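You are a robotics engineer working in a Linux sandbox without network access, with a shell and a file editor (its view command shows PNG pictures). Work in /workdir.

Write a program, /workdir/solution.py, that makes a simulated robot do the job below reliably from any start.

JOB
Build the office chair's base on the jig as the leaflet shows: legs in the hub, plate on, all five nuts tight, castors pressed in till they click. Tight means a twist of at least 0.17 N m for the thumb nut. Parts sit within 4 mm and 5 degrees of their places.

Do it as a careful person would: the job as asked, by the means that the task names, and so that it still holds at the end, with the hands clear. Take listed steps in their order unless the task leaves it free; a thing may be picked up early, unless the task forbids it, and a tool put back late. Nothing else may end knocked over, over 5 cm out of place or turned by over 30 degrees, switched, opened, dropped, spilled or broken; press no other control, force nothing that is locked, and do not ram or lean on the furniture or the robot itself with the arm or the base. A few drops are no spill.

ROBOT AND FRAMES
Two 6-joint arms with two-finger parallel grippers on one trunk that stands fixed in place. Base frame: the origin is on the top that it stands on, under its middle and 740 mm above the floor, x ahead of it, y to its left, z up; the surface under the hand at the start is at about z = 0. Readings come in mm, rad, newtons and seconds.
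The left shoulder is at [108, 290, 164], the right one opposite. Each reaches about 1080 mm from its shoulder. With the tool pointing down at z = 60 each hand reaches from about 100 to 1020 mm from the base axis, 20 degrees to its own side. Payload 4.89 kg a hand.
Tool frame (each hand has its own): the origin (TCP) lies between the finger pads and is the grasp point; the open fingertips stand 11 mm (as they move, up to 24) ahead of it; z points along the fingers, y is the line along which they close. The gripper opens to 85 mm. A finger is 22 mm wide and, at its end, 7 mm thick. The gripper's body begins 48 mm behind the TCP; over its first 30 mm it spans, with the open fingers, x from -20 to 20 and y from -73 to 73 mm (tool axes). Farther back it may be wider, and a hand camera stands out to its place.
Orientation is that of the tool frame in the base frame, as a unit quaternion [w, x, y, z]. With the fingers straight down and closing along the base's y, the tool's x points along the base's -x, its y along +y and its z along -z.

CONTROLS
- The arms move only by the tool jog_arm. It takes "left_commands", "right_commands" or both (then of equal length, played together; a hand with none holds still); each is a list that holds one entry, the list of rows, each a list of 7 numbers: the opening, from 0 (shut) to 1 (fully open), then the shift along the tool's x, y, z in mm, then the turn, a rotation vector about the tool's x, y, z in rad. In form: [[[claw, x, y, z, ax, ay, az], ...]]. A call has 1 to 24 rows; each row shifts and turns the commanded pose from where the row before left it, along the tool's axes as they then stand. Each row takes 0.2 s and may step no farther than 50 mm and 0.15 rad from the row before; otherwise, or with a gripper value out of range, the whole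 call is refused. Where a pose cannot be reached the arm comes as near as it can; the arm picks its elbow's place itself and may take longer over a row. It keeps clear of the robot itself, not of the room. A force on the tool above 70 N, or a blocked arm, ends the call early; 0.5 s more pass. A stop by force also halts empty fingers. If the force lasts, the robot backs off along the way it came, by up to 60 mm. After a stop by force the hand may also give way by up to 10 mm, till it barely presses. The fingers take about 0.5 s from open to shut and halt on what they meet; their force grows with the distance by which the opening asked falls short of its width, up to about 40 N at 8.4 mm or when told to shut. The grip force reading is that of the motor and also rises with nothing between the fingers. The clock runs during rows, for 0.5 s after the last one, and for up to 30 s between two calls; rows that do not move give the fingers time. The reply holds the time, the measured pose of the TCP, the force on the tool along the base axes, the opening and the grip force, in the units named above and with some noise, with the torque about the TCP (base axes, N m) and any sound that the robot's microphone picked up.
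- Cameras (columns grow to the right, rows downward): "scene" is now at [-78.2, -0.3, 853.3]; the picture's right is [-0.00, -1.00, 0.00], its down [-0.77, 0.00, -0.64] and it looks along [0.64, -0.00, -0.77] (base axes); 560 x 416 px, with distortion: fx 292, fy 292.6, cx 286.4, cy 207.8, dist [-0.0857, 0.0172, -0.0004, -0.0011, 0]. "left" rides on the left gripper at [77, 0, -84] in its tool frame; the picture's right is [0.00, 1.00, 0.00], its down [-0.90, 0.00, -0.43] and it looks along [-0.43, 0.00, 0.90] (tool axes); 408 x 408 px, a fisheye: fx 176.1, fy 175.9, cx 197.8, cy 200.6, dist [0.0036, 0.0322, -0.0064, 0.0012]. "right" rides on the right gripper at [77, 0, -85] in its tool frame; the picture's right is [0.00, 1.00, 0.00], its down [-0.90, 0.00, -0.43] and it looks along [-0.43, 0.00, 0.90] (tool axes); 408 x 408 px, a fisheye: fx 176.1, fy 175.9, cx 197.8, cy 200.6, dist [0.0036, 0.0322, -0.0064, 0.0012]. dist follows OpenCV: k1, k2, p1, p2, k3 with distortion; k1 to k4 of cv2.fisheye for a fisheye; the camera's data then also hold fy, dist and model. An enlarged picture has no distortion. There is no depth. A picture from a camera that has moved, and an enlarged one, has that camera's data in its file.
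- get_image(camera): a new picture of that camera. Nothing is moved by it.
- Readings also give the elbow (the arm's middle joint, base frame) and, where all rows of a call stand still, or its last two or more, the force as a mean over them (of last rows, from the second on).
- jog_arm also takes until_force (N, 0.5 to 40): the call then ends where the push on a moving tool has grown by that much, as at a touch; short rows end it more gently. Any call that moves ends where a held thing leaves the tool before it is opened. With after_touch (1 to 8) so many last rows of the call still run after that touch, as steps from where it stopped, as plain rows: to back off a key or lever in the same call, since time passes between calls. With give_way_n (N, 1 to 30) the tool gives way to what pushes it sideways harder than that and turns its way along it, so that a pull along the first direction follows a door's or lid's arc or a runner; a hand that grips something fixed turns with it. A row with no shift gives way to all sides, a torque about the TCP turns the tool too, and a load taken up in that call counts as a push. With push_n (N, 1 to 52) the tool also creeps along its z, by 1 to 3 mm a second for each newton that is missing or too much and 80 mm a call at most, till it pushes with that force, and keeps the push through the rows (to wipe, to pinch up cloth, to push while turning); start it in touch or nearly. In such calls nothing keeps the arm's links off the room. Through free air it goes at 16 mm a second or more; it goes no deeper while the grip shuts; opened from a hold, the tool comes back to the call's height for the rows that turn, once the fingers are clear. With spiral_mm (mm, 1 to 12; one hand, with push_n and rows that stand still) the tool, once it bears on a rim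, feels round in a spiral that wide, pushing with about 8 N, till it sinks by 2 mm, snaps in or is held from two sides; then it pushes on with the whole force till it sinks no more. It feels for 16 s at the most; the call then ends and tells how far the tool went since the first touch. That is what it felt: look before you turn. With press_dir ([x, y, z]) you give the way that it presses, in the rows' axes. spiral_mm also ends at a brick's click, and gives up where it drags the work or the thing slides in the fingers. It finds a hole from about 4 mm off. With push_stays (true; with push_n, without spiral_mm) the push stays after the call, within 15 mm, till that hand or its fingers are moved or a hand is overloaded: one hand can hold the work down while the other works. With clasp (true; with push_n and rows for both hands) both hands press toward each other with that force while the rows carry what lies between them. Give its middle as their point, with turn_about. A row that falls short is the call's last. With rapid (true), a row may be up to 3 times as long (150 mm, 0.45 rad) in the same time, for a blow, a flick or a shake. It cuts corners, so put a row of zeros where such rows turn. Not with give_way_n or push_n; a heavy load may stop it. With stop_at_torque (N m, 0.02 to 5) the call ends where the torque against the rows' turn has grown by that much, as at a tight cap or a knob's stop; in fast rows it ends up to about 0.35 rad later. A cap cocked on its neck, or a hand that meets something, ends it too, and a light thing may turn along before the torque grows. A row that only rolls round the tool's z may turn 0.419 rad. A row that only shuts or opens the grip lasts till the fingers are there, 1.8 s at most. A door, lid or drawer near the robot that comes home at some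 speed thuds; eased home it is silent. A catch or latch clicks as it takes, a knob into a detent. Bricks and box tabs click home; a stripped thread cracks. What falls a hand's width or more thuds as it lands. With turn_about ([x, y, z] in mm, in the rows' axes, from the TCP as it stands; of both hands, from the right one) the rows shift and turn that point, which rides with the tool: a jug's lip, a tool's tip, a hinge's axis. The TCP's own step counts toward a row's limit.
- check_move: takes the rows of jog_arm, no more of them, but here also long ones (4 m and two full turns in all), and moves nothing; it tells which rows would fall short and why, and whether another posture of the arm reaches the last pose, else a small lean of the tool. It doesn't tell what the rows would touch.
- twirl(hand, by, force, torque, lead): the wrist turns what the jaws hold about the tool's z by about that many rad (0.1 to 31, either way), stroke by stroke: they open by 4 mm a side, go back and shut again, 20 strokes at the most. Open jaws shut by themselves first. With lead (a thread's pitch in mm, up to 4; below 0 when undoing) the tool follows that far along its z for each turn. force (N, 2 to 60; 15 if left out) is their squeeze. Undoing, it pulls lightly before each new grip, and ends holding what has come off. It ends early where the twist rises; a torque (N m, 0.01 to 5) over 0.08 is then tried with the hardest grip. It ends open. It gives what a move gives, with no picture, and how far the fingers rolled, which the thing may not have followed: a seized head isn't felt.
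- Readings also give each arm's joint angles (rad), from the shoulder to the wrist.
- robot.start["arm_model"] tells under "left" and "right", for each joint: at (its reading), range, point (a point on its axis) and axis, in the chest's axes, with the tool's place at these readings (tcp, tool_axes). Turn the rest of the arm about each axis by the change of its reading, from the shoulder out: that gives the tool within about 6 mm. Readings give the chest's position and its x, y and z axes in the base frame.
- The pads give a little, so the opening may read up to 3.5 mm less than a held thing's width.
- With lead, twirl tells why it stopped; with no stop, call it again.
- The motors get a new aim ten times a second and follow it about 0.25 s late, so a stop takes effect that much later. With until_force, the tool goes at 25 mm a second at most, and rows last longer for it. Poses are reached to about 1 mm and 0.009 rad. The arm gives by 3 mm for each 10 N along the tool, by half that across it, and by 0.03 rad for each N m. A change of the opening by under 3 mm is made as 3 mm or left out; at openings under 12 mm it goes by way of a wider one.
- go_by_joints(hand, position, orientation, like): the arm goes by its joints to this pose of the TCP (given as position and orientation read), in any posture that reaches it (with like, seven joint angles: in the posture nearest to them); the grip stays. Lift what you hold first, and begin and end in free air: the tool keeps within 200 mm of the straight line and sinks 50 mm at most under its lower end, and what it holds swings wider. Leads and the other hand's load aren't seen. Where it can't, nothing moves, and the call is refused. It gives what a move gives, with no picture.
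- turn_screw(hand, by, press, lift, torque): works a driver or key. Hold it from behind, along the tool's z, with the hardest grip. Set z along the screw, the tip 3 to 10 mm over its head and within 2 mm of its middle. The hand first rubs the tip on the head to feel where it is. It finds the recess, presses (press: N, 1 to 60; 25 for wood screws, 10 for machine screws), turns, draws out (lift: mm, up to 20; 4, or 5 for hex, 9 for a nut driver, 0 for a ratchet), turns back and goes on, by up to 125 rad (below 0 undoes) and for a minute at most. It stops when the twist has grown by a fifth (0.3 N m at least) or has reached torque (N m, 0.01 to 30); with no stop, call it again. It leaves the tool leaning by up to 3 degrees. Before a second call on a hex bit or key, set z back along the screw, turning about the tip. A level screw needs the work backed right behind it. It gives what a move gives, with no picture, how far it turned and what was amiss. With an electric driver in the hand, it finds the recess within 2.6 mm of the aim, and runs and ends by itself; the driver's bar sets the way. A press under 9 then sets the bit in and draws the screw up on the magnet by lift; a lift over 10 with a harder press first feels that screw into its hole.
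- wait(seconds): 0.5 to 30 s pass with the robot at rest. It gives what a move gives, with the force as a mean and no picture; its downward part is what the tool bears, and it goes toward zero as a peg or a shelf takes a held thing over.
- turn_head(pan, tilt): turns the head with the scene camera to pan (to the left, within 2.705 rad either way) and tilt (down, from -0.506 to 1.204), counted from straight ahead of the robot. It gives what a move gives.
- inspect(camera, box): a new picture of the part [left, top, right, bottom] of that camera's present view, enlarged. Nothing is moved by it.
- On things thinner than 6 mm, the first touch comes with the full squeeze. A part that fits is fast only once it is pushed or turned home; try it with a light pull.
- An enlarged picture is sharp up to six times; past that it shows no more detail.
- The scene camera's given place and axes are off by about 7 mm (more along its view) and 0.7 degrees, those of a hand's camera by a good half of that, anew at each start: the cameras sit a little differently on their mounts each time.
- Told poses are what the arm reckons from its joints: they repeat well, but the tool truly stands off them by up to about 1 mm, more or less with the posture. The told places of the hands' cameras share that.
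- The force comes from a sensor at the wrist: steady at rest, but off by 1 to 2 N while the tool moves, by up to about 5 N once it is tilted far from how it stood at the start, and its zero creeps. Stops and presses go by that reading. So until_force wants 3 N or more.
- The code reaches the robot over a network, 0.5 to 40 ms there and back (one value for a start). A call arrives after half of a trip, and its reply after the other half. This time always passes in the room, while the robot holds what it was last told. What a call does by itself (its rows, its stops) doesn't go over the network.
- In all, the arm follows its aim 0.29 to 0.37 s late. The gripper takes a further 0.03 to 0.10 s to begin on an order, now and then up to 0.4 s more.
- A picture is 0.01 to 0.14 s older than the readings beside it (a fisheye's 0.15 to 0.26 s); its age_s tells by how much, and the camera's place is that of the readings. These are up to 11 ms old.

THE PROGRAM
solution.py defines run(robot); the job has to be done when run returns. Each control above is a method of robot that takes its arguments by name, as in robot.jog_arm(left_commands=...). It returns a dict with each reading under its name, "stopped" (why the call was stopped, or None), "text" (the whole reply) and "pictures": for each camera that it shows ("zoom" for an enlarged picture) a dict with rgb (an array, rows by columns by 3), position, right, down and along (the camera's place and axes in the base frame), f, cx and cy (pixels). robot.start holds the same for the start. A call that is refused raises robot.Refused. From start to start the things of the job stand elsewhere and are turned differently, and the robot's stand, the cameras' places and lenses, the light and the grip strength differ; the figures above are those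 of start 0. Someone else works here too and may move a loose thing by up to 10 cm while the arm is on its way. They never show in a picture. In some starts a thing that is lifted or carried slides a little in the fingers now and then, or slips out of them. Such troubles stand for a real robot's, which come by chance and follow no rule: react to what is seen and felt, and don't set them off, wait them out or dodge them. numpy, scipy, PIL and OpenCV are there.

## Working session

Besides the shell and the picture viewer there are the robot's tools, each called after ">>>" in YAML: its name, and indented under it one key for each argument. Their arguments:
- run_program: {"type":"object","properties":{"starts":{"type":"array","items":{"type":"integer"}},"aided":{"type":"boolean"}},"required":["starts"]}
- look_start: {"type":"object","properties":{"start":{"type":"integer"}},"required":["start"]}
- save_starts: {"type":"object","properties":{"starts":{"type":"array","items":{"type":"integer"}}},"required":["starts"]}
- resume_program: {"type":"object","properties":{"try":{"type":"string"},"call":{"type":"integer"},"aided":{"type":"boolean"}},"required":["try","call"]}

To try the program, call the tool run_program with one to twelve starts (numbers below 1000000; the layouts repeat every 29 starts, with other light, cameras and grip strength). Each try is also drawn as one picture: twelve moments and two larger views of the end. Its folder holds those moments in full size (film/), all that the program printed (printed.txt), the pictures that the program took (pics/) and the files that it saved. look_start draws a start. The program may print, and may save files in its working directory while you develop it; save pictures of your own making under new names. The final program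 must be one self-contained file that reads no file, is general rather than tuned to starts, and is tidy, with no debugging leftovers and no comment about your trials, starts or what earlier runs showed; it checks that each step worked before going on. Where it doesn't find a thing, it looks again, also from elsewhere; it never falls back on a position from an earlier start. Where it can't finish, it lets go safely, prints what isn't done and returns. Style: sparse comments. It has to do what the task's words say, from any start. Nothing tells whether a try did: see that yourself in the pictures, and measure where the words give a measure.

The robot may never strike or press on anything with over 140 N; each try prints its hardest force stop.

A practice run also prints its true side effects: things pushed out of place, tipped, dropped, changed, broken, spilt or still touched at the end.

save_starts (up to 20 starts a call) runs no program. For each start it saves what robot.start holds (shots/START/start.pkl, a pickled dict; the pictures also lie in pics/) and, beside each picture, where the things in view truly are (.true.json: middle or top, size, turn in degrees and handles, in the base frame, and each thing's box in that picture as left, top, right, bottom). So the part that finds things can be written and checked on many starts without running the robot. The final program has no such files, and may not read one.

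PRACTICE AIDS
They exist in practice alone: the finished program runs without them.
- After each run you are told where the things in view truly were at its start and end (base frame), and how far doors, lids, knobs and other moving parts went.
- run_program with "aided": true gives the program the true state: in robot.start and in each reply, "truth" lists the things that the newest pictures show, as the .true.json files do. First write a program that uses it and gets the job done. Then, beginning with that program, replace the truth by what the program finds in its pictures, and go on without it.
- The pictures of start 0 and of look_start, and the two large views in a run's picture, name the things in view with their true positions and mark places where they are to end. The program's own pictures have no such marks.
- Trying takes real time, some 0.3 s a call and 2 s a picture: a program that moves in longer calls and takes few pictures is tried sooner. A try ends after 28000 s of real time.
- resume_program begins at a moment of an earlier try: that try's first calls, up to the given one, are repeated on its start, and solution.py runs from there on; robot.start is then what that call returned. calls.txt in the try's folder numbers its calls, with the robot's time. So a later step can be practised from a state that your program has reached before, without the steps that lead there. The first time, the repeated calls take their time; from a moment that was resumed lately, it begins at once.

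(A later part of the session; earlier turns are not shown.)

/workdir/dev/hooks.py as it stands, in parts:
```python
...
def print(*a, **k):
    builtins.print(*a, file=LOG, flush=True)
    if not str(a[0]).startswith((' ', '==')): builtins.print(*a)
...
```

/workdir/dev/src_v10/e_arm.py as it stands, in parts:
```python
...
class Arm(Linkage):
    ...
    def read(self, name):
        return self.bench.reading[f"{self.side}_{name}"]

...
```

```bash
cd /workdir/dev; cat t60.py; cat ../runs/051_start119/calls.txt | tail -4; cd ../runs; python3 - <<'E'
import glob,re
tot=sp=snap=0
for f in sorted(glob.glob('04[6]*/log.txt')+glob.glob('05*/log.txt')):
    t=open(f).read()
    for blk in re.split(r'\n(?=  take #)',t):
        h=blk.split('\n')[0]
        if ' castor at' in h and 'insert #' in blk:
            tot+=1
            m=re.findall(r"spiral_mm.*",blk)
            if m:
                sp+=1; snap+=any('snap' in x for x in m)
                hv=re.findall(r"hover leg.*",blk)
                print(f[:12],h.split('to seat')[1][:50], [x[x.find('touch:'):][:60] for x in m], 'SNAP' if any('snap' in x for x in m) else '', hv[0][9:75] if hv else '')
print(tot,sp,snap)
E
```

```text
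exec(open('t16.py').read().replace("__name__=='__main__'","False"))
def job_at(run,label,n):
    j=Dry(n); b=j.bench; st=load(f'{rundir(run)}/cp_{label}.pkl'); b.set_hub(st['hub']); b.leaflet.pose=st['leaflet']; j.leaflet_home=st['home']
    b.things[:]=[t for t in b.things if t.shape not in KINDS]+[Thing(SH[k],T,l) for k,T,l in st['things']]
    return j
if __name__=='__main__':
    j=job_at((47,4),'leg4',4); b=j.bench
    goals=[Place(b.hub.pose@FIFTHS[3],b.hub)]
    for t in b.loose(LEGS):
        print(show(t.pose))
        for arm in b.arms:
            a=awkwardness(arm,[t.pose],GRASPS[LEG],without(b.things,t))[0]
            print(arm.side,[(k,round(x,1)) for k,x in enumerate(a) if x<np.inf])
        stops=j.open_places(t,t.centre); print(len(stops), {tuple(np.round(carry(p.pose,LEG.centre)[:2])) for p in stops})
        print(j.best_move(b.things,[t],goals).cost)
    print(len(GRASPS[LEG]))
    for k,g in enumerate(GRASPS[LEG]): print(k,g.width,g.pose[:3,3],g.pose[:3,2],g.pose[:3,0]) if k>60 else 0
265 755.1 s jog_arm
266 757.5 s jog_arm
267 757.5 s inspect
268 762.6 s jog_arm
046_start30/  [693.  186.6  82.7] ypr [-17.9   0.    0. ] ["touch: [-1.9, -0.4, -20.5]', 'stopped in row 6 (left hand): "]   [538] [-0.1 -2.1  0.   0.   0.  -0.7] 0.78 3 | est-true [-0.3 -1.
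046_start30/  [410.2  94.1  82.7] ypr [144.1   0.    0. ] ["touch: [0.9, -0.3, -21.5]', 'stopped in row 6 (left hand): i"]   [648] [ 0.3 -2.6 -0.1  0.  -0.  -0.1] 0.93 63 | est-true [ 0.  -1
046_start37/  [918.1 -55.6  82.7] ypr [-0.  0.  0.] ["touch: [-1.0, -0.2, -11.9]', 'stopped in row 6 (left hand): ", "touch: [2.0, 7.8, -11.6]', 'stopped in row 6 (left hand): it", "touch: [-2.8, -3.1, -29.6]', 'stopped in row 6 (left hand): "]   [466] [ 0.1  0.2 -0.  -0.  -0.   0.1] 0.57 9 | est-true [ 0.9 -0.
046_start37/  [918.1 -55.6  82.7] ypr [-0.  0.  0.] ["touch: [3.5, -0.1, -31.7]', 'stopped in row 6 (left hand): i"]   [512] [-0.3  2.4  0.   0.   0.   0. ] 0.50 2 | est-true [0.5 0.8 
046_start37/  [ 743.1 -296.2   82.7] ypr [48.  0.  0.] ["touch: [0.1, 0.7, -0.1]']"]   [577] [-0.4  0.   0.  -0.  -0.   0. ] 0.95 29 | est-true [-0.7  0
046_start43/  [ 460.3 -103.2   82.7] ypr [-84.   0.   0.] ["touch: [5.3, 0.6, -9.4]', 'stopped in row 6 (left hand): it ", "touch: [-4.2, 1.1, -11.0]']", "touch: [-0.4, 2.1, -19.7]', 'stopped in row 6 (left hand): i"]   [520] [ 1.9  0.8 -0.   0.   0.   0. ] 0.95 9 | est-true [0.7 1.4 
046_start45/  [459.2 143.3  82.7] ypr [143.9   0.    0. ] ["touch: [-1.1, 0.1, -19.3]', 'stopped in row 6 (left hand): i"]   [578] [ 1.1 -1.2 -0.   0.   0.   0.3] 0.98 65 | est-true [-0.3 -0
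046_start66/  [742.6 185.3  82.7] ypr [72.1  0.   0. ] ["touch: [-3.6, -0.3, 0.1]']"]   [512] [-1.8 -0.5 -0.   0.   0.   0.1] 0.91 65 | est-true [-1.4 -0
046_start66/  [ 460.2 -204.6   82.7] ypr [-53.9   0.    0. ] ["touch: [0.1, 0.5, -19.8]', 'stopped in row 6 (left hand): it"]   [562] [-1.4  1.1  0.   0.   0.  -0.1] 0.65 12 | est-true [-0.8  0
046_start73/  [692.6 236.   82.7] ypr [-48.   0.   0.] ["touch: [1.7, -0.3, -19.1]', 'stopped in row 6 (left hand): i"]   [503] [-0.  -0.9  0.   0.   0.  -0. ] 0.86 33 | est-true [-0.8 -0
050_start18/  [ 410.3 -253.9   82.7] ypr [-54.1   0.    0. ] ["touch: [1.1, 0.3, -19.1]', 'stopped in row 6 (left hand): it"]   [544] [-0.4  0.8  0.   0.   0.   0.2] 0.71 16 | est-true [-0.6  0
050_start20/  [ 743.4 -245.8   82.7] ypr [48.  0.  0.] ["touch: [-2.5, 0.0, -21.9]', 'stopped in row 6 (left hand): i"]   [463] [-1.5  0.2 -0.   0.  -0.  -0.1] 0.91 25 | est-true [-0.4 -0
050_start20/  [ 460.4 -153.7   82.7] ypr [-54.   0.   0.] ["touch: [0.5, 1.2, -20.8]', 'stopped in row 6 (left hand): it"]   [579] [ 1.8  0.8 -0.   0.  -0.   0. ] 0.94 25 | est-true [1.8 0.9
050_start24/  [744.3 185.2  82.7] ypr [132.   0.   0.] ["touch: [-2.6, -2.5, -19.7]', 'stopped in row 6 (left hand): "]   [558] [-3.4 -2.9 -0.1  0.  -0.  -0.1] 0.89 15 | est-true [-1.5 -2
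050_start26/  [ 410.1 -153.6   82.7] ypr [-24.1   0.    0. ] ["touch: [2.4, -0.8, -19.7]', 'stopped in row 6 (left hand): i"]   [598] [ 0.  0.  0.  0.  0. -0.] 0.00 -inf | est-true [-0.3 -0.9  
050_start27/  [ 693.1 -296.1   82.7] ypr [-42.   0.   0.] ["touch: [-0.1, -0.5, -0.5]']", "touch: [-2.7, 0.3, -19.3]', 'stopped in row 6 (left hand): i"]   [427] [-0.5 -1.2  0.   0.  -0.  -0.2] 0.97 29 | est-true [-0.8 -1
050_start48/  [ 793.4 -145.    82.7] ypr [18.1  0.   0. ] ["touch: [-2.9, -2.1, -0.4]']"]   [458] [-0.   2.8 -0.1  0.   0.  -0.1] 0.90 21 | est-true [-0.1  2
050_start48/  [510.1 244.2  82.7] ypr [144.1   0.    0. ] ["touch: [0.3, -1.6, -1.2]']"]   [630] [-0.   0.5 -0.   0.  -0.   0.1] 0.97 18 | est-true [-0.4  1
050_start50/  [ 692.3 -295.7   82.7] ypr [48.  0.  0.] ["touch: [-1.9, -2.4, -11.6]', 'stopped in row 6 (left hand): ", "touch: [3.0, -0.6, -0.5]', 'stopped in row 6 (left hand): it"]   [527] [-0.5  2.  -0.  -0.  -0.   0.2] 0.93 26 | est-true [-1.5  1
050_start50/  [692.5 185.8  82.7] ypr [132.   0.   0.] ["touch: [-1.6, 0.2, -20.3]', 'stopped in row 6 (left hand): i"]   [587] [-1.2 -0.9 -0.   0.   0.   0.1] 0.88 26 | est-true [-1.1  0
050_start50/  [ 409.4 -203.6   82.7] ypr [126.   0.   0.] ["touch: [1.0, -0.2, -19.2]', 'stopped in row 6 (left hand): i"]   [634] [ 0.7  2.3 -0.  -0.  -0.   0. ] 0.79 20 | est-true [0.5 2.4
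050_start57/  [868.4  95.5  82.7] ypr [0. 0. 0.] ["touch: [-2.0, -1.6, -21.5]', 'stopped in row 6 (left hand): "]   [458] [-1.  -0.1  0.  -0.   0.  -0.2] 0.85 15 | est-true [0.1 0.3
050_start57/  [ 693.7 -145.3   82.7] ypr [18.  0.  0.] ["touch: [-2.0, 0.1, -20.0]', 'stopped in row 6 (left hand): i"]   [495] [-0.3  1.1  0.  -0.   0.   0. ] 0.24 -15 | est-true [0.9 1.
050_start76/  [ 868.1 -104.6   82.7] ypr [0. 0. 0.] ["touch: [0.4, 1.4, -20.3]', 'stopped in row 6 (left hand): it"]   [468] [-0.6 -1.7  0.1 -0.   0.   0.1] 0.88 47 | est-true [ 0.2 -0
050_start76/  [ 693.2 -345.3   82.7] ypr [-12.   0.   0.] ["touch: [-4.1, -0.7, -6.7]']"]   [499] [-0.1  0.3  0.  -0.  -0.   0.1] 0.90 28 | est-true [-0.2  0
050_start76/  [ 693.2 -345.3   82.7] ypr [48.  0.  0.] ["touch: [1.7, 0.4, -0.5]']"]   [526] [-1.6  0.3  0.   0.  -0.  -0.4] 0.92 27 | est-true [0.3 0.4
050_start76/  [410.2  44.1  82.7] ypr [-96.   0.   0.] ["touch: [1.5, -0.1, -20.7]', 'stopped in row 6 (right hand): "]   [660] [ 0.5  0.7 -0.   0.  -0.  -0.3] 0.89 24 | est-true [0.2 1. 
051_start116  [ 743.1 -144.6   82.7] ypr [108.1   0.    0. ] ["touch: [-1.3, -1.0, -20.7]', 'stopped in row 6 (left hand): "]   [445] [ 0.7  0.3  0.  -0.   0.  -0.2] 0.86 40 | est-true [1.4 1.2
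051_start116  [460.1 -52.9  82.7] ypr [-53.9   0.    0. ] ["touch: [2.1, 0.6, -20.7]', 'heard: snap', 'stopped in row 6 "] SNAP  [530] [ 1.7  0.2 -0.   0.   0.   0.1] 0.71 13 | est-true [1.2 1.1
051_start116  [459.8 244.6  82.7] ypr [-155.9    0.     0. ] ["touch: [1.5, -1.9, -19.8]', 'stopped in row 6 (left hand): i"]   [570] [-0.4  1.8 -0.  -0.  -0.  -0. ] 0.80 10 | est-true [-2.   2
051_start118  [868.6  43.8  82.7] ypr [-0.1  0.   0. ] ["touch: [-1.1, 1.0, -19.8]', 'stopped in row 6 (left hand): i"]   [388] [ 0.2  1.8 -0.   0.  -0.  -0.7] 0.64 1 | est-true [0.5 0.9 
051_start118  [ 693.2 -196.5   82.7] ypr [-12.1   0.    0. ] ["touch: [3.2, -4.1, -33.6]', 'the left forearm leant on somet"]   [422] [-1.1  2.6 -0.   0.   0.   0. ] 0.96 9 | est-true [-1.1  1.
051_start121  [ 460.4 -204.1   82.7] ypr [-23.9   0.    0. ] ["touch: [2.5, 1.3, -20.3]', 'stopped in row 6 (left hand): it"]   [554] [0. 0. 0. 0. 0. 0.] 0.00 -inf | est-true [-0.2 -0.2  1.9] y
051_start123  [ 560.1 -153.    82.7] ypr [-53.9   0.    0. ] ["touch: [3.7, -2.1, -19.8]', 'stopped in row 6 (left hand): i"]   [610] [-1.4  1.5 -0.  -0.  -0.  -0.3] 0.74 22 | est-true [-0.9  0
051_start123  [559.6 144.6  82.7] ypr [174.1   0.    0. ] ["touch: [0.1, -2.5, -13.3]', 'stopped in row 6 (left hand): i"]   [675] [-0.9 -0.  -0.  -0.  -0.  -0.1] 0.68 7 | est-true [-0.7  1.
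051_start124  [ 459.6 -202.9   82.7] ypr [-54.2   0.    0. ] ["touch: [2.0, 1.2, -19.7]', 'stopped in row 6 (left hand): it"]   [536] [ 1.   1.6  0.   0.   0.  -0.2] 0.71 13 | est-true [1.3 2.3
051_start124  [460.4  94.7  82.7] ypr [143.8   0.    0. ] ["touch: [0.2, -0.5, -0.1]']"]   [601] [ 0.5  0.  -0.   0.   0.   0.3] 0.91 64 | est-true [1.2 0.8
051_start126  [ 743.  -195.7   82.7] ypr [-72.   0.   0.] ["touch: [0.5, 0.2, -19.0]', 'stopped in row 6 (left hand): it"]   [539] [ 0.6  0.2 -0.   0.  -0.  -0. ] 0.96 27 | est-true [0.2 0. 
177 38 1
```

View /workdir/runs/051_start120/film.png

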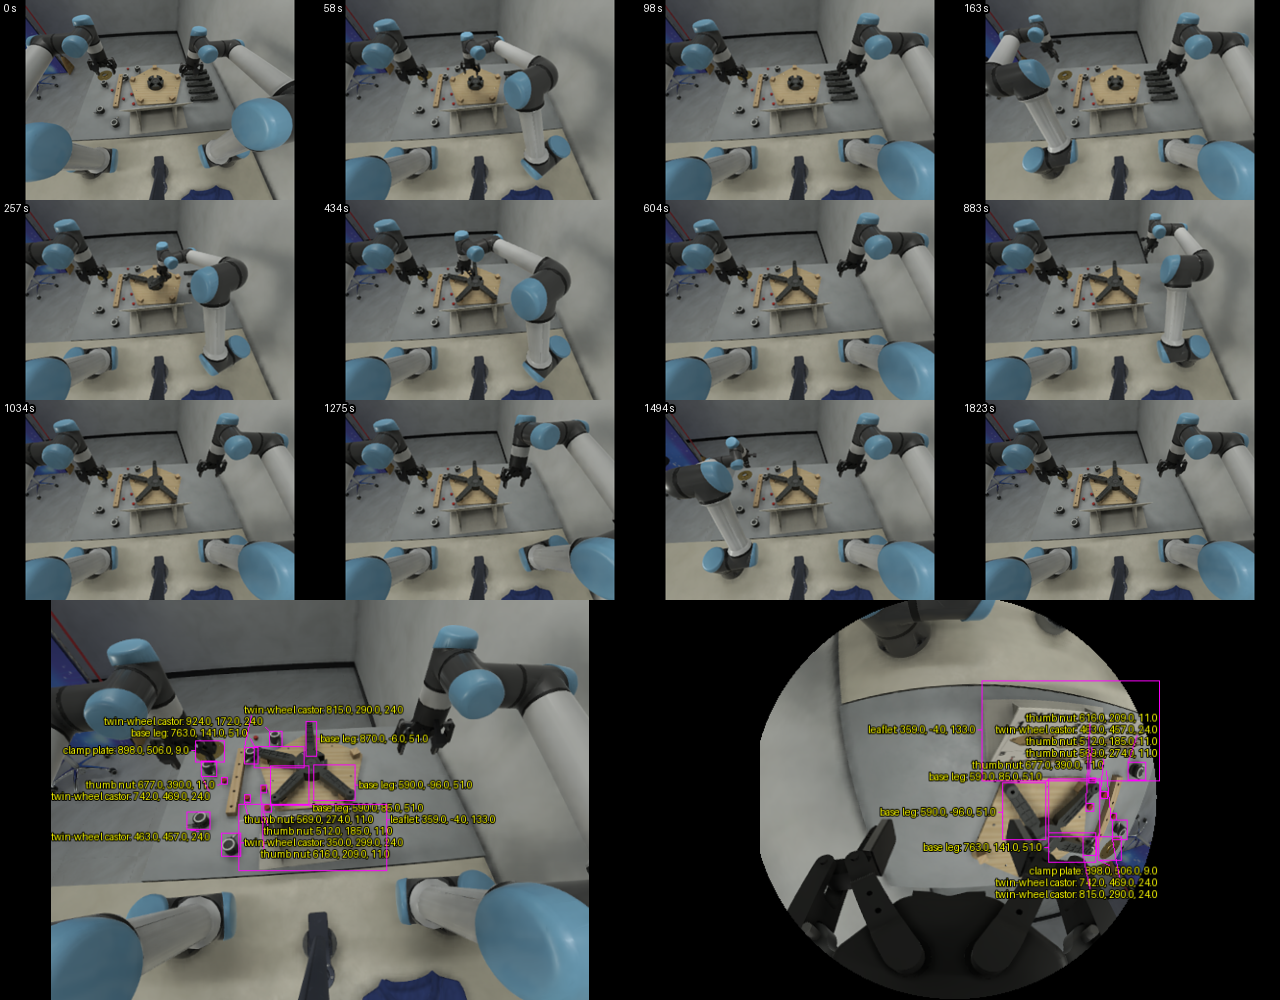

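```bash
cd /workdir/runs; grep -E "leant|hardest" 05*/log.txt 046*/log.txt | cut -c1-420; echo; awk '/== castor 2/,/== castor 3/' 051_start118/log.txt | cut -c1-330 | head -40
```

```text
051_start118/log.txt:    #425 t=1578.2 jog_arm {'push_n': 10, 'spiral_mm': 4} p=[717.6, -167.6, 112.5] F=[-0.4, 0.7, 1.8] w=52.8 g=44.5 ['the left tool went since the first touch: [3.2, -4.1, -33.6]', 'the left forearm leant on something, up to 33 N', 'hardest press of base, trunk or arm so far: 33 N', 'stopped in row 6 (left hand): it sank and bears again, or is held from two sides']
051_start118/log.txt:    #448 t=1638.4 jog_arm {'until_force': 5} p=[697.5, -202.7, 126.6] F=[-0.2, -1.9, 3.3] w=48.0 g=45.3 ['hardest press of base, trunk or arm so far: 33 N', 'stopped in row 12 (right hand): TOUCH']
051_start118/log.txt:    #457 t=1653.0 jog_arm {'push_n': 16} p=[699.3, -206.0, 127.8] F=[-4.8, -1.0, 18.2] w=48.0 g=45.8 ['hardest press of base, trunk or arm so far: 33 N']
051_start118/log.txt:    #458 t=1654.9 jog_arm {'push_n': 20} p=[699.3, -206.0, 127.8] F=[-4.6, -0.8, 19.8] w=48.0 g=45.8 ['hardest press of base, trunk or arm so far: 33 N']
051_start118/log.txt:    #459 t=1656.9 jog_arm {'push_n': 24} p=[699.4, -206.0, 127.7] F=[-5.8, -1.2, 24.1] w=48.0 g=45.8 ['hardest press of base, trunk or arm so far: 33 N']
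051_start118/log.txt:    #460 t=1658.8 jog_arm {'push_n': 28} p=[699.7, -206.1, 127.8] F=[-7.1, -1.4, 28.2] w=48.0 g=45.6 ['hardest press of base, trunk or arm so far: 33 N']
051_start118/log.txt:    #461 t=1660.7 jog_arm {'push_n': 32} p=[699.6, -206.3, 127.5] F=[-4.9, -1.3, 31.6] w=48.0 g=45.7 ['hardest press of base, trunk or arm so far: 33 N']
051_start118/log.txt:    #462 t=1662.6 jog_arm {'push_n': 36} p=[699.5, -206.2, 126.5] F=[-9.7, -1.0, 36.7] w=48.0 g=45.7 ['heard: snap', 'hardest press of base, trunk or arm so far: 33 N']
051_start118/log.txt:    #463 t=1664.5 jog_arm {'push_n': 2} p=[699.3, -206.0, 126.6] F=[-0.7, 0.3, 1.1] w=48.0 g=45.5 ['hardest press of base, trunk or arm so far: 33 N']
051_start118/log.txt:    #482 t=1710.0 jog_arm {'until_force': 5} p=[713.2, 275.5, 117.2] F=[-1.3, 1.4, 2.7] w=57.3 g=45.6 ['hardest press of base, trunk or arm so far: 33 N', 'stopped in row 12 (left hand): TOUCH']
051_start118/log.txt:    #504 t=1759.2 jog_arm {'push_n': 16} p=[695.5, 296.3, 127.4] F=[-4.1, 0.0, 14.7] w=48.0 g=45.7 ['heard: snap', 'hardest press of base, trunk or arm so far: 33 N']
051_start118/log.txt:    #505 t=1761.1 jog_arm {'push_n': 2} p=[695.4, 296.0, 127.4] F=[-1.4, -1.1, 2.4] w=48.0 g=46.1 ['hardest press of base, trunk or arm so far: 33 N']
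051_start118/log.txt:    #527 t=1832.8 jog_arm {'until_force': 5} p=[436.6, -105.4, 120.4] F=[-1.9, 1.4, 2.4] w=53.1 g=45.0 ['hardest press of base, trunk or arm so far: 33 N', 'stopped in row 13 (left hand): TOUCH']
051_start118/log.txt:    #548 t=1880.8 jog_arm {'push_n': 16} p=[401.0, -110.1, 127.2] F=[-1.1, 2.8, 15.8] w=48.0 g=45.3 ['heard: snap', 'hardest press of base, trunk or arm so far: 33 N']
051_start118/log.txt:    #549 t=1882.7 jog_arm {'push_n': 2} p=[400.6, -110.1, 127.4] F=[-1.0, 0.3, 2.7] w=48.0 g=45.2 ['hardest press of base, trunk or arm so far: 33 N']
051_start118/log.txt:    #569 t=1935.3 jog_arm {'until_force': 5} p=[441.1, 216.6, 122.4] F=[-1.6, 1.5, 2.9] w=52.8 g=46.2 ['hardest press of base, trunk or arm so far: 33 N', 'stopped in row 12 (left hand): TOUCH']
051_start118/log.txt:    #591 t=1987.2 jog_arm {'push_n': 16} p=[401.4, 201.0, 128.0] F=[-4.9, 0.9, 16.2] w=48.0 g=45.5 ['hardest press of base, trunk or arm so far: 33 N']
051_start118/log.txt:    #592 t=1989.1 jog_arm {'push_n': 20} p=[401.4, 201.0, 127.9] F=[-5.9, 1.1, 18.8] w=48.0 g=45.8 ['hardest press of base, trunk or arm so far: 33 N']
051_start118/log.txt:    #593 t=1991.0 jog_arm {'push_n': 24} p=[401.0, 201.3, 126.8] F=[-8.0, 1.9, 22.6] w=48.0 g=45.9 ['heard: snap', 'hardest press of base, trunk or arm so far: 33 N']
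051_start118/log.txt:    #594 t=1992.9 jog_arm {'push_n': 2} p=[401.1, 201.4, 126.8] F=[-1.0, 0.0, 3.0] w=48.0 g=45.3 ['hardest press of base, trunk or arm so far: 33 N']
046_start32/log.txt:    #362 t=1386.2 jog_arm {'until_force': 3} p=[637.3, -25.0, 98.8] F=[2.3, -5.1, -1.2] w=22.8 g=36.9 ['stops so far: 1, the hardest at 70 N', 'stopped in row 8 (left hand): the force on the tool passed its limit at 70 N (the readings are from after the stop)']
046_start32/log.txt:    #363 t=1388.3 jog_arm {'push_n': 6} p=[635.6, -23.8, 98.8] F=[0.3, -3.8, 5.6] w=22.5 g=36.9 ['stops so far: 1, the hardest at 70 N']
046_start32/log.txt:    #374 t=1466.9 twirl {'hand': 'left', 'by': 31.0, 'lead': 1.0, 'torque': 0.26} p=[647.2, -9.2, 99.4] F=[-0.9, 0.4, -0.9] w=35.5 g=0.1 ['stops so far: 1, the hardest at 70 N', 'fingers rolled: 17.104', 'strokes: 6']
046_start32/log.txt:    #375 t=1529.0 twirl {'hand': 'left', 'by': 31.0, 'lead': 1.0, 'torque': 0.26} p=[647.0, -9.4, 97.1] F=[-0.4, 1.0, -0.8] w=35.2 g=0.0 ['stops so far: 1, the hardest at 70 N', 'fingers rolled: 15.708', 'strokes: 6']
046_start32/log.txt:    #376 t=1552.8 twirl {'hand': 'left', 'by': 16.196845396000775, 'lead': 1.0, 'torque': 0.26} p=[647.3, -9.2, 97.3] F=[-0.8, 1.2, -0.7] w=35.2 g=0.1 ['stops so far: 1, the hardest at 70 N', 'fingers rolled: 1.85', 'strokes: 3', 'stopped: the twist at the wrist rose to the torque asked for']
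046_start32/log.txt:    #409 t=1643.7 jog_arm {'until_force': 5} p=[930.9, 79.7, 126.4] F=[-0.5, 0.2, 4.1] w=53.5 g=36.5 ['stops so far: 1, the hardest at 70 N', 'stopped in row 13 (left hand): TOUCH']
046_start32/log.txt:    #418 t=1658.1 jog_arm {'push_n': 16} p=[938.2, 51.6, 117.5] F=[-1.5, 1.1, 16.2] w=57.2 g=36.3 ['stops so far: 1, the hardest at 70 N']
046_start32/log.txt:    #419 t=1660.0 jog_arm {'push_n': 20} p=[937.9, 51.4, 117.3] F=[-0.9, 2.3, 19.5] w=57.2 g=35.9 ['stops so far: 1, the hardest at 70 N']
046_start32/log.txt:    #420 t=1662.0 jog_arm {'push_n': 24} p=[937.7, 51.4, 116.2] F=[-4.8, 2.7, 23.2] w=57.2 g=36.5 ['heard: snap', 'stops so far: 1, the hardest at 70 N']
046_start32/log.txt:    #421 t=1663.9 jog_arm {'push_n': 2} p=[937.8, 51.0, 117.2] F=[-1.5, 1.2, 3.3] w=57.2 g=36.2 ['stops so far: 1, the hardest at 70 N']
046_start32/log.txt:    #440 t=1714.2 jog_arm {'until_force': 5} p=[742.2, -163.7, 131.7] F=[0.3, -1.3, -0.1] w=53.2 g=36.3 ['stops so far: 1, the hardest at 70 N', 'stopped in row 13 (left hand): TOUCH']
046_start32/log.txt:    #464 t=1768.0 jog_arm {'push_n': 16} p=[746.8, -207.1, 127.6] F=[-4.1, -2.2, 15.4] w=48.0 g=36.5 ['stops so far: 1, the hardest at 70 N']
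046_start32/log.txt:    #465 t=1769.9 jog_arm {'push_n': 20} p=[746.8, -206.9, 127.5] F=[-2.6, -1.8, 19.2] w=48.0 g=36.2 ['stops so far: 1, the hardest at 70 N']
046_start32/log.txt:    #466 t=1771.8 jog_arm {'push_n': 24} p=[746.9, -206.7, 127.4] F=[-3.2, -2.1, 23.3] w=48.0 g=36.3 ['stops so far: 1, the hardest at 70 N']
046_start32/log.txt:    #467 t=1773.8 jog_arm {'push_n': 28} p=[747.2, -206.5, 127.0] F=[-3.8, -2.2, 27.0] w=48.0 g=36.4 ['stops so far: 1, the hardest at 70 N']
046_start32/log.txt:    #468 t=1775.7 jog_arm {'push_n': 32} p=[747.0, -206.2, 126.0] F=[-6.4, -2.3, 31.3] w=48.0 g=37.2 ['heard: snap', 'stops so far: 1, the hardest at 70 N']
046_start32/log.txt:    #469 t=1777.6 jog_arm {'push_n': 2} p=[746.9, -206.3, 126.1] F=[-0.9, 1.2, 1.3] w=48.0 g=36.7 ['stops so far: 1, the hardest at 70 N']
046_start32/log.txt:    #487 t=1815.4 jog_arm {'until_force': 5} p=[744.6, 312.5, 122.4] F=[0.0, -1.5, 3.6] w=53.2 g=36.7 ['stops so far: 1, the hardest at 70 N', 'stopped in row 12 (left hand): TOUCH']
046_start32/log.txt:    #497 t=1834.7 jog_arm {'push_n': 16} p=[746.8, 297.0, 127.5] F=[-4.0, -0.3, 15.5] w=48.0 g=36.5 ['stops so far: 1, the hardest at 70 N']
046_start32/log.txt:    #498 t=1836.6 jog_arm {'push_n': 20} p=[747.0, 296.8, 127.4] F=[-5.5, -0.5, 21.8] w=48.0 g=36.5 ['stops so far: 1, the hardest at 70 N']
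046_start32/log.txt:    #499 t=1838.6 jog_arm {'push_n': 24} p=[746.9, 296.9, 127.3] F=[-3.4, -2.4, 23.2] w=48.0 g=36.5 ['stops so far: 1, the hardest at 70 N']
046_start32/log.txt:    #500 t=1840.5 jog_arm {'push_n': 28} p=[747.0, 296.9, 127.1] F=[-4.2, -2.2, 27.5] w=48.0 g=37.2 ['stops so far: 1, the hardest at 70 N']
046_start32/log.txt:    #501 t=1842.4 jog_arm {'push_n': 32} p=[747.2, 296.3, 126.2] F=[-6.9, -2.5, 31.9] w=48.0 g=36.2 ['heard: snap', 'stops so far: 1, the hardest at 70 N']
046_start32/log.txt:    #502 t=1844.3 jog_arm {'push_n': 2} p=[746.8, 296.5, 126.3] F=[-0.9, -3.5, 3.4] w=48.0 g=36.3 ['stops so far: 1, the hardest at 70 N']
046_start32/log.txt:    #520 t=1889.5 jog_arm {'until_force': 5} p=[498.6, -93.4, 127.7] F=[-1.3, 1.6, 6.1] w=53.2 g=36.7 ['stops so far: 1, the hardest at 70 N', 'stopped in row 13 (left hand): TOUCH']
046_start32/log.txt:    #541 t=1934.4 jog_arm {'push_n': 16} p=[453.0, -111.8, 128.1] F=[-3.8, 3.0, 17.0] w=48.0 g=36.8 ['stops so far: 1, the hardest at 70 N']
046_start32/log.txt:    #542 t=1936.3 jog_arm {'push_n': 20} p=[453.0, -111.9, 128.0] F=[-4.9, 3.4, 20.6] w=48.0 g=37.0 ['stops so far: 1, the hardest at 70 N']
046_start32/log.txt:    #543 t=1938.3 jog_arm {'push_n': 24} p=[452.7, -112.2, 127.7] F=[-5.9, 4.5, 25.2] w=48.0 g=36.9 ['stops so far: 1, the hardest at 70 N']
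046_start32/log.txt:    #544 t=1940.2 jog_arm {'push_n': 28} p=[452.7, -112.0, 126.9] F=[-6.0, 5.9, 27.6] w=48.0 g=36.9 ['heard: snap', 'stops so far: 1, the hardest at 70 N']
046_start32/log.txt:    #545 t=1942.1 jog_arm {'push_n': 2} p=[452.8, -111.9, 127.0] F=[-1.0, -0.2, 0.3] w=48.0 g=36.2 ['stops so far: 1, the hardest at 70 N']
046_start32/log.txt:    #563 t=1989.0 jog_arm {'until_force': 5} p=[430.2, 171.1, 124.9] F=[1.1, -2.5, 1.7] w=53.5 g=35.6 ['stops so far: 1, the hardest at 70 N', 'stopped in row 12 (left hand): TOUCH']
046_start32/log.txt:    #573 t=2008.0 jog_arm {'push_n': 16} p=[452.4, 199.0, 127.6] F=[-4.9, 1.0, 15.6] w=48.0 g=36.9 ['stops so far: 1, the hardest at 70 N']
046_start32/log.txt:    #574 t=2009.9 jog_arm {'push_n': 20} p=[452.3, 199.0, 127.6] F=[-3.0, 1.2, 20.1] w=48.0 g=36.2 ['stops so far: 1, the hardest at 70 N']
046_start32/log.txt:    #575 t=2011.8 jog_arm {'push_n': 24} p=[452.4, 199.0, 127.5] F=[-7.4, 2.3, 25.7] w=48.0 g=37.0 ['stops so far: 1, the hardest at 70 N']
046_start32/log.txt:    #576 t=2013.8 jog_arm {'push_n': 28} p=[452.3, 199.0, 127.4] F=[-5.4, 2.3, 27.5] w=48.0 g=35.9 ['stops so far: 1, the hardest at 70 N']
046_start32/log.txt:    #577 t=2015.7 jog_arm {'push_n': 32} p=[452.0, 199.2, 126.6] F=[-8.9, 2.1, 30.7] w=48.0 g=36.8 ['heard: snap', 'stops so far: 1, the hardest at 70 N']
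046_start32/log.txt:    #578 t=2017.6 jog_arm {'push_n': 2} p=[452.2, 199.2, 126.6] F=[-0.7, -0.4, 2.4] w=48.0 g=36.6 ['stops so far: 1, the hardest at 70 N']
046_start39/log.txt:    #225 t=501.9 jog_arm {} p=[464.7, -112.2, 162.8] F=[-0.6, -6.1, -1.3] w=85.2 g=0.0 ['stops so far: 1, the hardest at 103 N', 'stopped in row 13 (right hand): the force on the tool passed its limit at 103 N (the readings are from after the stop)']
046_start39/log.txt:    #242 t=542.7 jog_arm {'until_force': 5} p=[573.0, -22.7, 103.3] F=[0.2, 0.9, -2.1] w=47.3 g=41.3 ['stops so far: 1, the hardest at 103 N', 'stopped in row 4 (right hand): TOUCH']
046_start39/log.txt:    #243 t=560.1 jog_arm {'push_n': 10, 'spiral_mm': 4} p=[572.0, -21.2, 103.0] F=[1.3, 0.5, 4.3] w=47.3 g=41.8 ['the right tool went since the first touch: [-0.9, 1.4, 0.3]', 'stops so far: 1, the hardest at 103 N']
046_start39/log.txt:    #249 t=566.2 jog_arm {'until_force': 5} p=[572.9, -22.4, 103.9] F=[0.0, 0.5, -2.2] w=47.3 g=41.7 ['stops so far: 1, the hardest at 103 N', 'stopped in row 4 (right hand): TOUCH']
046_start39/log.txt:    #250 t=583.5 jog_arm {'push_n': 10, 'spiral_mm': 4} p=[573.8, -23.3, 103.4] F=[0.9, 0.4, 5.1] w=47.3 g=41.7 ['the right tool went since the first touch: [0.4, -1.1, 0.0]', 'stops so far: 1, the hardest at 103 N']
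046_start39/log.txt:    #256 t=589.7 jog_arm {'until_force': 5} p=[573.7, -21.5, 104.6] F=[-0.3, -0.1, -1.7] w=47.3 g=41.9 ['stops so far: 1, the hardest at 103 N', 'stopped in row 4 (right hand): TOUCH']
046_start39/log.txt:    #257 t=607.0 jog_arm {'push_n': 10, 'spiral_mm': 4} p=[574.2, -19.0, 103.8] F=[1.0, 0.8, 3.8] w=47.3 g=41.9 ['the right tool went since the first touch: [0.1, 2.4, -0.1]', 'stops so far: 1, the hardest at 103 N']
046_start39/log.txt:    #263 t=621.4 jog_arm {'until_force': 4} p=[620.8, -429.2, 36.4] F=[0.1, -0.2, -2.3] w=47.3 g=41.7 ['stops so far: 1, the hardest at 103 N', 'stopped in row 14 (right hand): TOUCH']
046_start39/log.txt:    #295 t=711.2 jog_arm {'until_force': 5} p=[555.0, -34.6, 104.8] F=[-0.2, 0.0, -2.7] w=46.1 g=41.4 ['stops so far: 1, the hardest at 103 N', 'stopped in row 5 (right hand): TOUCH']
046_start39/log.txt:    #296 t=728.5 jog_arm {'push_n': 10, 'spiral_mm': 4} p=[555.4, -34.3, 104.1] F=[1.3, 0.4, 4.9] w=45.6 g=39.9 ['the right tool went since the first touch: [-0.1, 0.1, 0.0]', 'stops so far: 1, the hardest at 103 N']
046_start39/log.txt:    #302 t=734.7 jog_arm {'until_force': 5} p=[556.5, -35.3, 106.1] F=[-0.3, -0.4, -1.9] w=45.6 g=40.0 ['stops so far: 1, the hardest at 103 N', 'stopped in row 4 (right hand): TOUCH']
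046_start39/log.txt:    #303 t=752.0 jog_arm {'push_n': 10, 'spiral_mm': 4} p=[556.5, -33.1, 104.6] F=[-1.1, -0.3, 5.0] w=45.6 g=40.3 ['the right tool went since the first touch: [-0.5, 1.9, -0.4]', 'stops so far: 1, the hardest at 103 N']
046_start39/log.txt:    #310 t=759.7 jog_arm {'until_force': 5} p=[556.5, -34.2, 106.1] F=[-0.1, -0.1, -2.7] w=45.6 g=40.3 ['stops so far: 1, the hardest at 103 N', 'stopped in row 4 (right hand): TOUCH']
046_start39/log.txt:    #311 t=777.0 jog_arm {'push_n': 10, 'spiral_mm': 4} p=[555.8, -32.4, 104.8] F=[0.5, -1.3, 5.3] w=45.6 g=39.9 ['the right tool went since the first touch: [-1.1, 1.8, -0.6]', 'stops so far: 1, the hardest at 103 N']
046_start39/log.txt:    #317 t=790.8 jog_arm {'until_force': 4} p=[581.4, -377.7, 34.8] F=[-0.2, -0.2, -1.6] w=45.6 g=39.6 ['stops so far: 1, the hardest at 103 N', 'stopped in row 15 (right hand): TOUCH']
046_start39/log.txt:    #351 t=880.5 jog_arm {'until_force': 5} p=[576.2, -19.2, 103.0] F=[0.4, -0.7, -1.6] w=47.3 g=41.8 ['stops so far: 1, the hardest at 103 N', 'stopped in row 4 (right hand): TOUCH']
046_start39/log.txt:    #352 t=897.8 jog_arm {'push_n': 10, 'spiral_mm': 4} p=[580.7, -22.0, 101.8] F=[0.0, 1.2, 4.1] w=47.3 g=40.9 ['the right tool went since the first touch: [4.5, -2.6, -0.8]', 'stops so far: 1, the hardest at 103 N']
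046_start39/log.txt:    #358 t=903.9 jog_arm {'until_force': 5} p=[577.4, -19.9, 102.8] F=[0.1, -0.9, -2.3] w=47.3 g=42.0 ['stops so far: 1, the hardest at 103 N', 'stopped in row 4 (right hand): TOUCH']
046_start39/log.txt:    #359 t=921.2 jog_arm {'push_n': 10, 'spiral_mm': 4} p=[574.3, -21.2, 101.8] F=[1.8, -1.2, 4.5] w=47.3 g=41.5 ['the right tool went since the first touch: [-3.2, -1.4, -1.0]', 'stops so far: 1, the hardest at 103 N']
046_start39/log.txt:    #365 t=927.6 jog_arm {'until_force': 5} p=[577.1, -19.4, 102.7] F=[0.4, -1.0, -1.3] w=47.3 g=42.0 ['stops so far: 1, the hardest at 103 N', 'stopped in row 4 (right hand): TOUCH']
046_start39/log.txt:    #366 t=945.1 jog_arm {'push_n': 10, 'spiral_mm': 4} p=[578.5, -19.5, 101.2] F=[-0.4, -1.2, 3.8] w=47.3 g=41.9 ['the right tool went since the first touch: [1.2, -0.3, -1.4]', 'stops so far: 1, the hardest at 103 N']
046_start39/log.txt:    #373 t=959.8 jog_arm {'until_force': 4} p=[679.1, -371.9, 34.8] F=[0.2, -0.9, -1.7] w=47.3 g=41.1 ['stops so far: 1, the hardest at 103 N', 'stopped in row 15 (right hand): TOUCH']
046_start39/log.txt:    #419 t=1075.7 jog_arm {'until_force': 5} p=[577.8, -19.1, 102.5] F=[-0.2, -1.2, -1.7] w=47.3 g=41.3 ['stops so far: 1, the hardest at 103 N', 'stopped in row 4 (right hand): TOUCH']
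046_start39/log.txt:    #420 t=1093.1 jog_arm {'push_n': 10, 'spiral_mm': 4} p=[577.9, -20.1, 101.5] F=[-0.4, -0.8, 2.8] w=47.3 g=41.3 ['the right tool went since the first touch: [0.2, -1.2, -1.0]', 'stops so far: 1, the hardest at 103 N']
046_start39/log.txt:    #426 t=1099.3 jog_arm {'until_force': 5} p=[578.6, -18.1, 102.8] F=[0.1, -1.4, -1.7] w=47.3 g=41.9 ['stops so far: 1, the hardest at 103 N', 'stopped in row 4 (right hand): TOUCH']
046_start39/log.txt:    #427 t=1116.7 jog_arm {'push_n': 10, 'spiral_mm': 4} p=[574.5, -20.9, 101.9] F=[-0.9, -1.7, 3.6] w=47.3 g=41.3 ['the right tool went since the first touch: [-4.0, -2.7, -0.7]', 'stops so far: 1, the hardest at 103 N']
046_start39/log.txt:    #433 t=1123.0 jog_arm {'until_force': 5} p=[578.2, -17.4, 102.7] F=[0.2, -1.5, -1.7] w=47.3 g=41.3 ['stops so far: 1, the hardest at 103 N', 'stopped in row 4 (right hand): TOUCH']
046_start39/log.txt:    #434 t=1140.4 jog_arm {'push_n': 10, 'spiral_mm': 4} p=[577.6, -18.4, 101.7] F=[-0.7, -1.5, 6.0] w=47.3 g=41.1 ['the right tool went since the first touch: [-0.5, -1.1, -0.9]', 'stops so far: 1, the hardest at 103 N']
046_start39/log.txt:    #441 t=1154.9 jog_arm {'until_force': 4} p=[680.5, -370.6, 35.2] F=[-0.3, -0.9, -2.6] w=47.3 g=42.0 ['stops so far: 1, the hardest at 103 N', 'stopped in row 15 (right hand): TOUCH']
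046_start39/log.txt:    #467 t=1222.1 jog_arm {'until_force': 5} p=[558.0, -33.1, 107.5] F=[-0.4, -0.8, -1.7] w=45.6 g=41.5 ['stops so far: 1, the hardest at 103 N', 'stopped in row 4 (right hand): TOUCH']
046_start39/log.txt:    #468 t=1239.4 jog_arm {'push_n': 10, 'spiral_mm': 4} p=[557.9, -32.9, 105.6] F=[1.9, -0.1, 5.6] w=45.6 g=41.6 ['the right tool went since the first touch: [-0.4, 0.0, -1.0]', 'stops so far: 1, the hardest at 103 N']
046_start39/log.txt:    #474 t=1245.6 jog_arm {'until_force': 5} p=[558.4, -32.3, 107.4] F=[-0.1, -0.2, -1.0] w=45.6 g=41.6 ['stops so far: 1, the hardest at 103 N', 'stopped in row 4 (right hand): TOUCH']
046_start39/log.txt:    #475 t=1262.9 jog_arm {'push_n': 10, 'spiral_mm': 4} p=[558.1, -32.4, 105.4] F=[1.3, -2.6, 5.2] w=45.6 g=40.9 ['the right tool went since the first touch: [-0.5, 0.3, -1.6]', 'stops so far: 1, the hardest at 103 N']
046_start39/log.txt:    #481 t=1269.1 jog_arm {'until_force': 5} p=[557.8, -32.3, 107.2] F=[0.2, -0.9, -2.4] w=45.6 g=41.3 ['stops so far: 1, the hardest at 103 N', 'stopped in row 4 (right hand): TOUCH']
046_start39/log.txt:    #482 t=1286.4 jog_arm {'push_n': 10, 'spiral_mm': 4} p=[559.0, -32.7, 105.7] F=[0.4, 0.2, 5.1] w=45.6 g=41.8 ['the right tool went since the first touch: [0.8, -0.3, -0.6]', 'stops so far: 1, the hardest at 103 N']
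046_start39/log.txt:    #488 t=1299.4 jog_arm {'until_force': 4} p=[658.7, -383.4, 36.4] F=[0.4, -0.1, -1.8] w=45.6 g=42.0 ['stops so far: 1, the hardest at 103 N', 'stopped in row 15 (right hand): TOUCH']

== castor 2 call 407 t=1519.3 real 1560 missing [0, 0, 0, 0]
    study castor [411, 413] [ 0.2  0.  -0.6  0.2 -0.1 -0. ] 0.81 146 | est-true [0.  0.8 0.6] yaw -135.0 tilt 90
    recognise castor [411, 413] -> [616.6 283.6  24.6] ypr [-134.7   -0.    89.8] 0.81 144 | est-true [0.  0.8 0.6] yaw -135.0 tilt 90 8.1s
  take #413 left castor at [589.  282.8  24.6] cost 11.3 w 53.5 g [15.2 34.8 43.3] ypr [-125.5  -45.2 -134.8] to seat [ 693.2 -196.5   82.7] ypr [-12.1   0.    0. ]
    glance castor [415] [ 0.1 -0.2  0.3  0.1 -0.  -0.2] 0.90 108 | est-true [0.1 0.6 0.9] yaw -135.0 tilt 90
    grip #417 w=53.1 F=[-2.0, 0.4, 3.6] T=[-0.08, -0.1, 0.05] None
   -> width 53.1
  swivel #417 
   -> False F [-2.0, 0.4, 3.6] T [-0.08, -0.1, 0.05]
  insert #418 
    fitted castor [422] [ 0.8 -1.6  1.4 -0.1  0.  -0.1] 0.73 57 | est-true [-1.1  0.5  0.5] yaw -12.0 tilt 0
    hover leg [422] [-1.1  2.6 -0.   0.   0.   0. ] 0.96 9 | est-true [-1.1  1.6  1.8] yaw -72.0 tilt 0
    #424 t=1562.4 jog_arm {'until_force': 5} p=[714.4, -164.1, 146.4] F=[-0.6, 1.5, 1.7] w=53.1 g=45.3 ['stopped in row 5 (left hand): TOUCH']
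    #425 t=1578.2 jog_arm {'push_n': 10, 'spiral_mm': 4} p=[717.6, -167.6, 112.5] F=[-0.4, 0.7, 1.8] w=52.8 g=44.5 ['the left tool went since the first touch: [3.2, -4.1, -33.6]', 'the left forearm leant on something, up to 33 N', 'hardest press of base, trunk or arm so far: 33 N', 'stopped in row 6 (left hand): it sank and bear
    fitted castor [426] [ 0.1  0.6 -0.5  0.4 -1.1 -0.7] 0.36 -21 | est-true [  5.    2.9 -12.2] yaw -25.0 tilt 36
    fitted castor [426] [-0.7 -1.4  1.5 -3.7  2.1 -1.4] 0.51 7 | est-true [-0.3  5.7  0.1] yaw -25.0 tilt 36
    fitted castor [426] [-0.7  1.5  2.4  0.  -1.4  0.5] 0.37 -22 | est-true [ 2.5  4.3 -6. ] yaw -25.0 tilt 36
    fitted castor [426] [-1.   0.3  2.3 -2.8  0.8  0.1] 0.52 9 | est-true [ 0.5 -2.3 -4.3] yaw -25.0 tilt 36
    fitted castor [426] [-0.2  0.3 -0.5  0.9 -0.5 -0.7] 0.31 -32 | est-true [ -1.8 -19.5  -5.9] yaw -25.0 tilt 36
   -> depth [ -2.7 -16.5   3.  -31.6   3.7 -11.9]
    check_seats castor [432] [-1.1 -1.5  1.6  1.3  1.4 -5. ] 0.26 -47 | est-true [-77.3 -31.2  94. ] yaw -124.0 tilt 45
    check_seats castor [432] [-0.  -0.8  0.8  0.5 -1.5 -0.2] 0.19 -57 | est-true [-70.2 -27.4  87.2] yaw -124.0 tilt 45
    check_seats castor [432] [-1.3 -1.2  0.1  1.6  0.8 -1.6] 0.21 -54 | est-true [-82.5 -32.1  92.6] yaw -124.0 tilt 45
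    check_seats castor [432] [-1.2  0.  -3.7 -0.   2.8 -0.9] 0.21 -58 | est-true [-87.6 -30.5  82.7] yaw -124.0 tilt 45
    recognise castor [433] -> [ 742.8 -620.    25.1] ypr [89.6 35.3 -0.4] 0.00 -inf | est-true [ -32.2 -444.7   11. ] yaw -124.0 tilt 45 7.2s
    recognise castor [434] -> [ 791.  -125.8   20.7] ypr [-124.    45.4   -0.2] 0.79 67 | est-true [ 0.6 -0.7  1.7] yaw -124.0 tilt 45 7.3s
    study castor [437, 439] [ 0.1  0.1 -2.3 -0.  -0.3  0.1] 0.79 145 | est-true [ 0.8 -0.6 -0.6] yaw -124.0 tilt 45
    recognise castor [437, 439] -> [ 791.1 -125.8   17.9] ypr [-123.9   44.5   -0.1] 0.78 139 | est-true [ 0.7 -0.7 -0.6] yaw -124.0 tilt 45 17.8s
  take #439 right castor at [ 775.8 -148.6   17.4] cost 0.7 w 48.0 g [ 8.1  0.  41.8] ypr [180.  30. 180.] to seat [ 693.2 -196.5   82.7] ypr [-72.1   0.    0. ]
    glance castor [441] [-0.2 -0.1  0.1  0.1 -0.1 -0. ] 0.80 66 | est-true [ 0.6 -0.8 -0.5] yaw -124.0 tilt 45
    grip #443 w=48.0 F=[-0.6, 0.3, 1.2] T=[-0.09, -0.08, 0.0] None
   -> width 48.0
  swivel #443 
   -> False F [-0.6, 0.3, 1.2] T [-0.09, -0.08, 0.0]
  insert #444 
    fitted castor [446] [-0.5  0.1  0.7  0.1 -1.2  0.1] 0.79 58 | est-true [-0.1  0.1  1. ] yaw -72.0 tilt 0
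    hover leg [446] [ 0.7  2.4 -0.  -0.  -0.   0.2] 1.00 27 | est-true [0.7 0.4 1.8] yaw -71.0 tilt 0
    #448 t=1638.4 jog_arm {'until_force': 5} p=[697.5, -202.7, 126.6] F=[-0.2, -1.9, 3.3] w=48.0 g=45.3 ['hardest press of base, trunk or arm so far: 33 N', 'stopped in row 12 (right hand): TOUCH']
   -> depth [-1.2  1.7  2.5  0.  -0.4  0.2]
    glance castor [451] [ 0.1  0.8 -0.4 -0.  -0.4 -0. ] 0.76 55 | est-true [-0.3  0.   0.9] yaw -72.0 tilt 0
```

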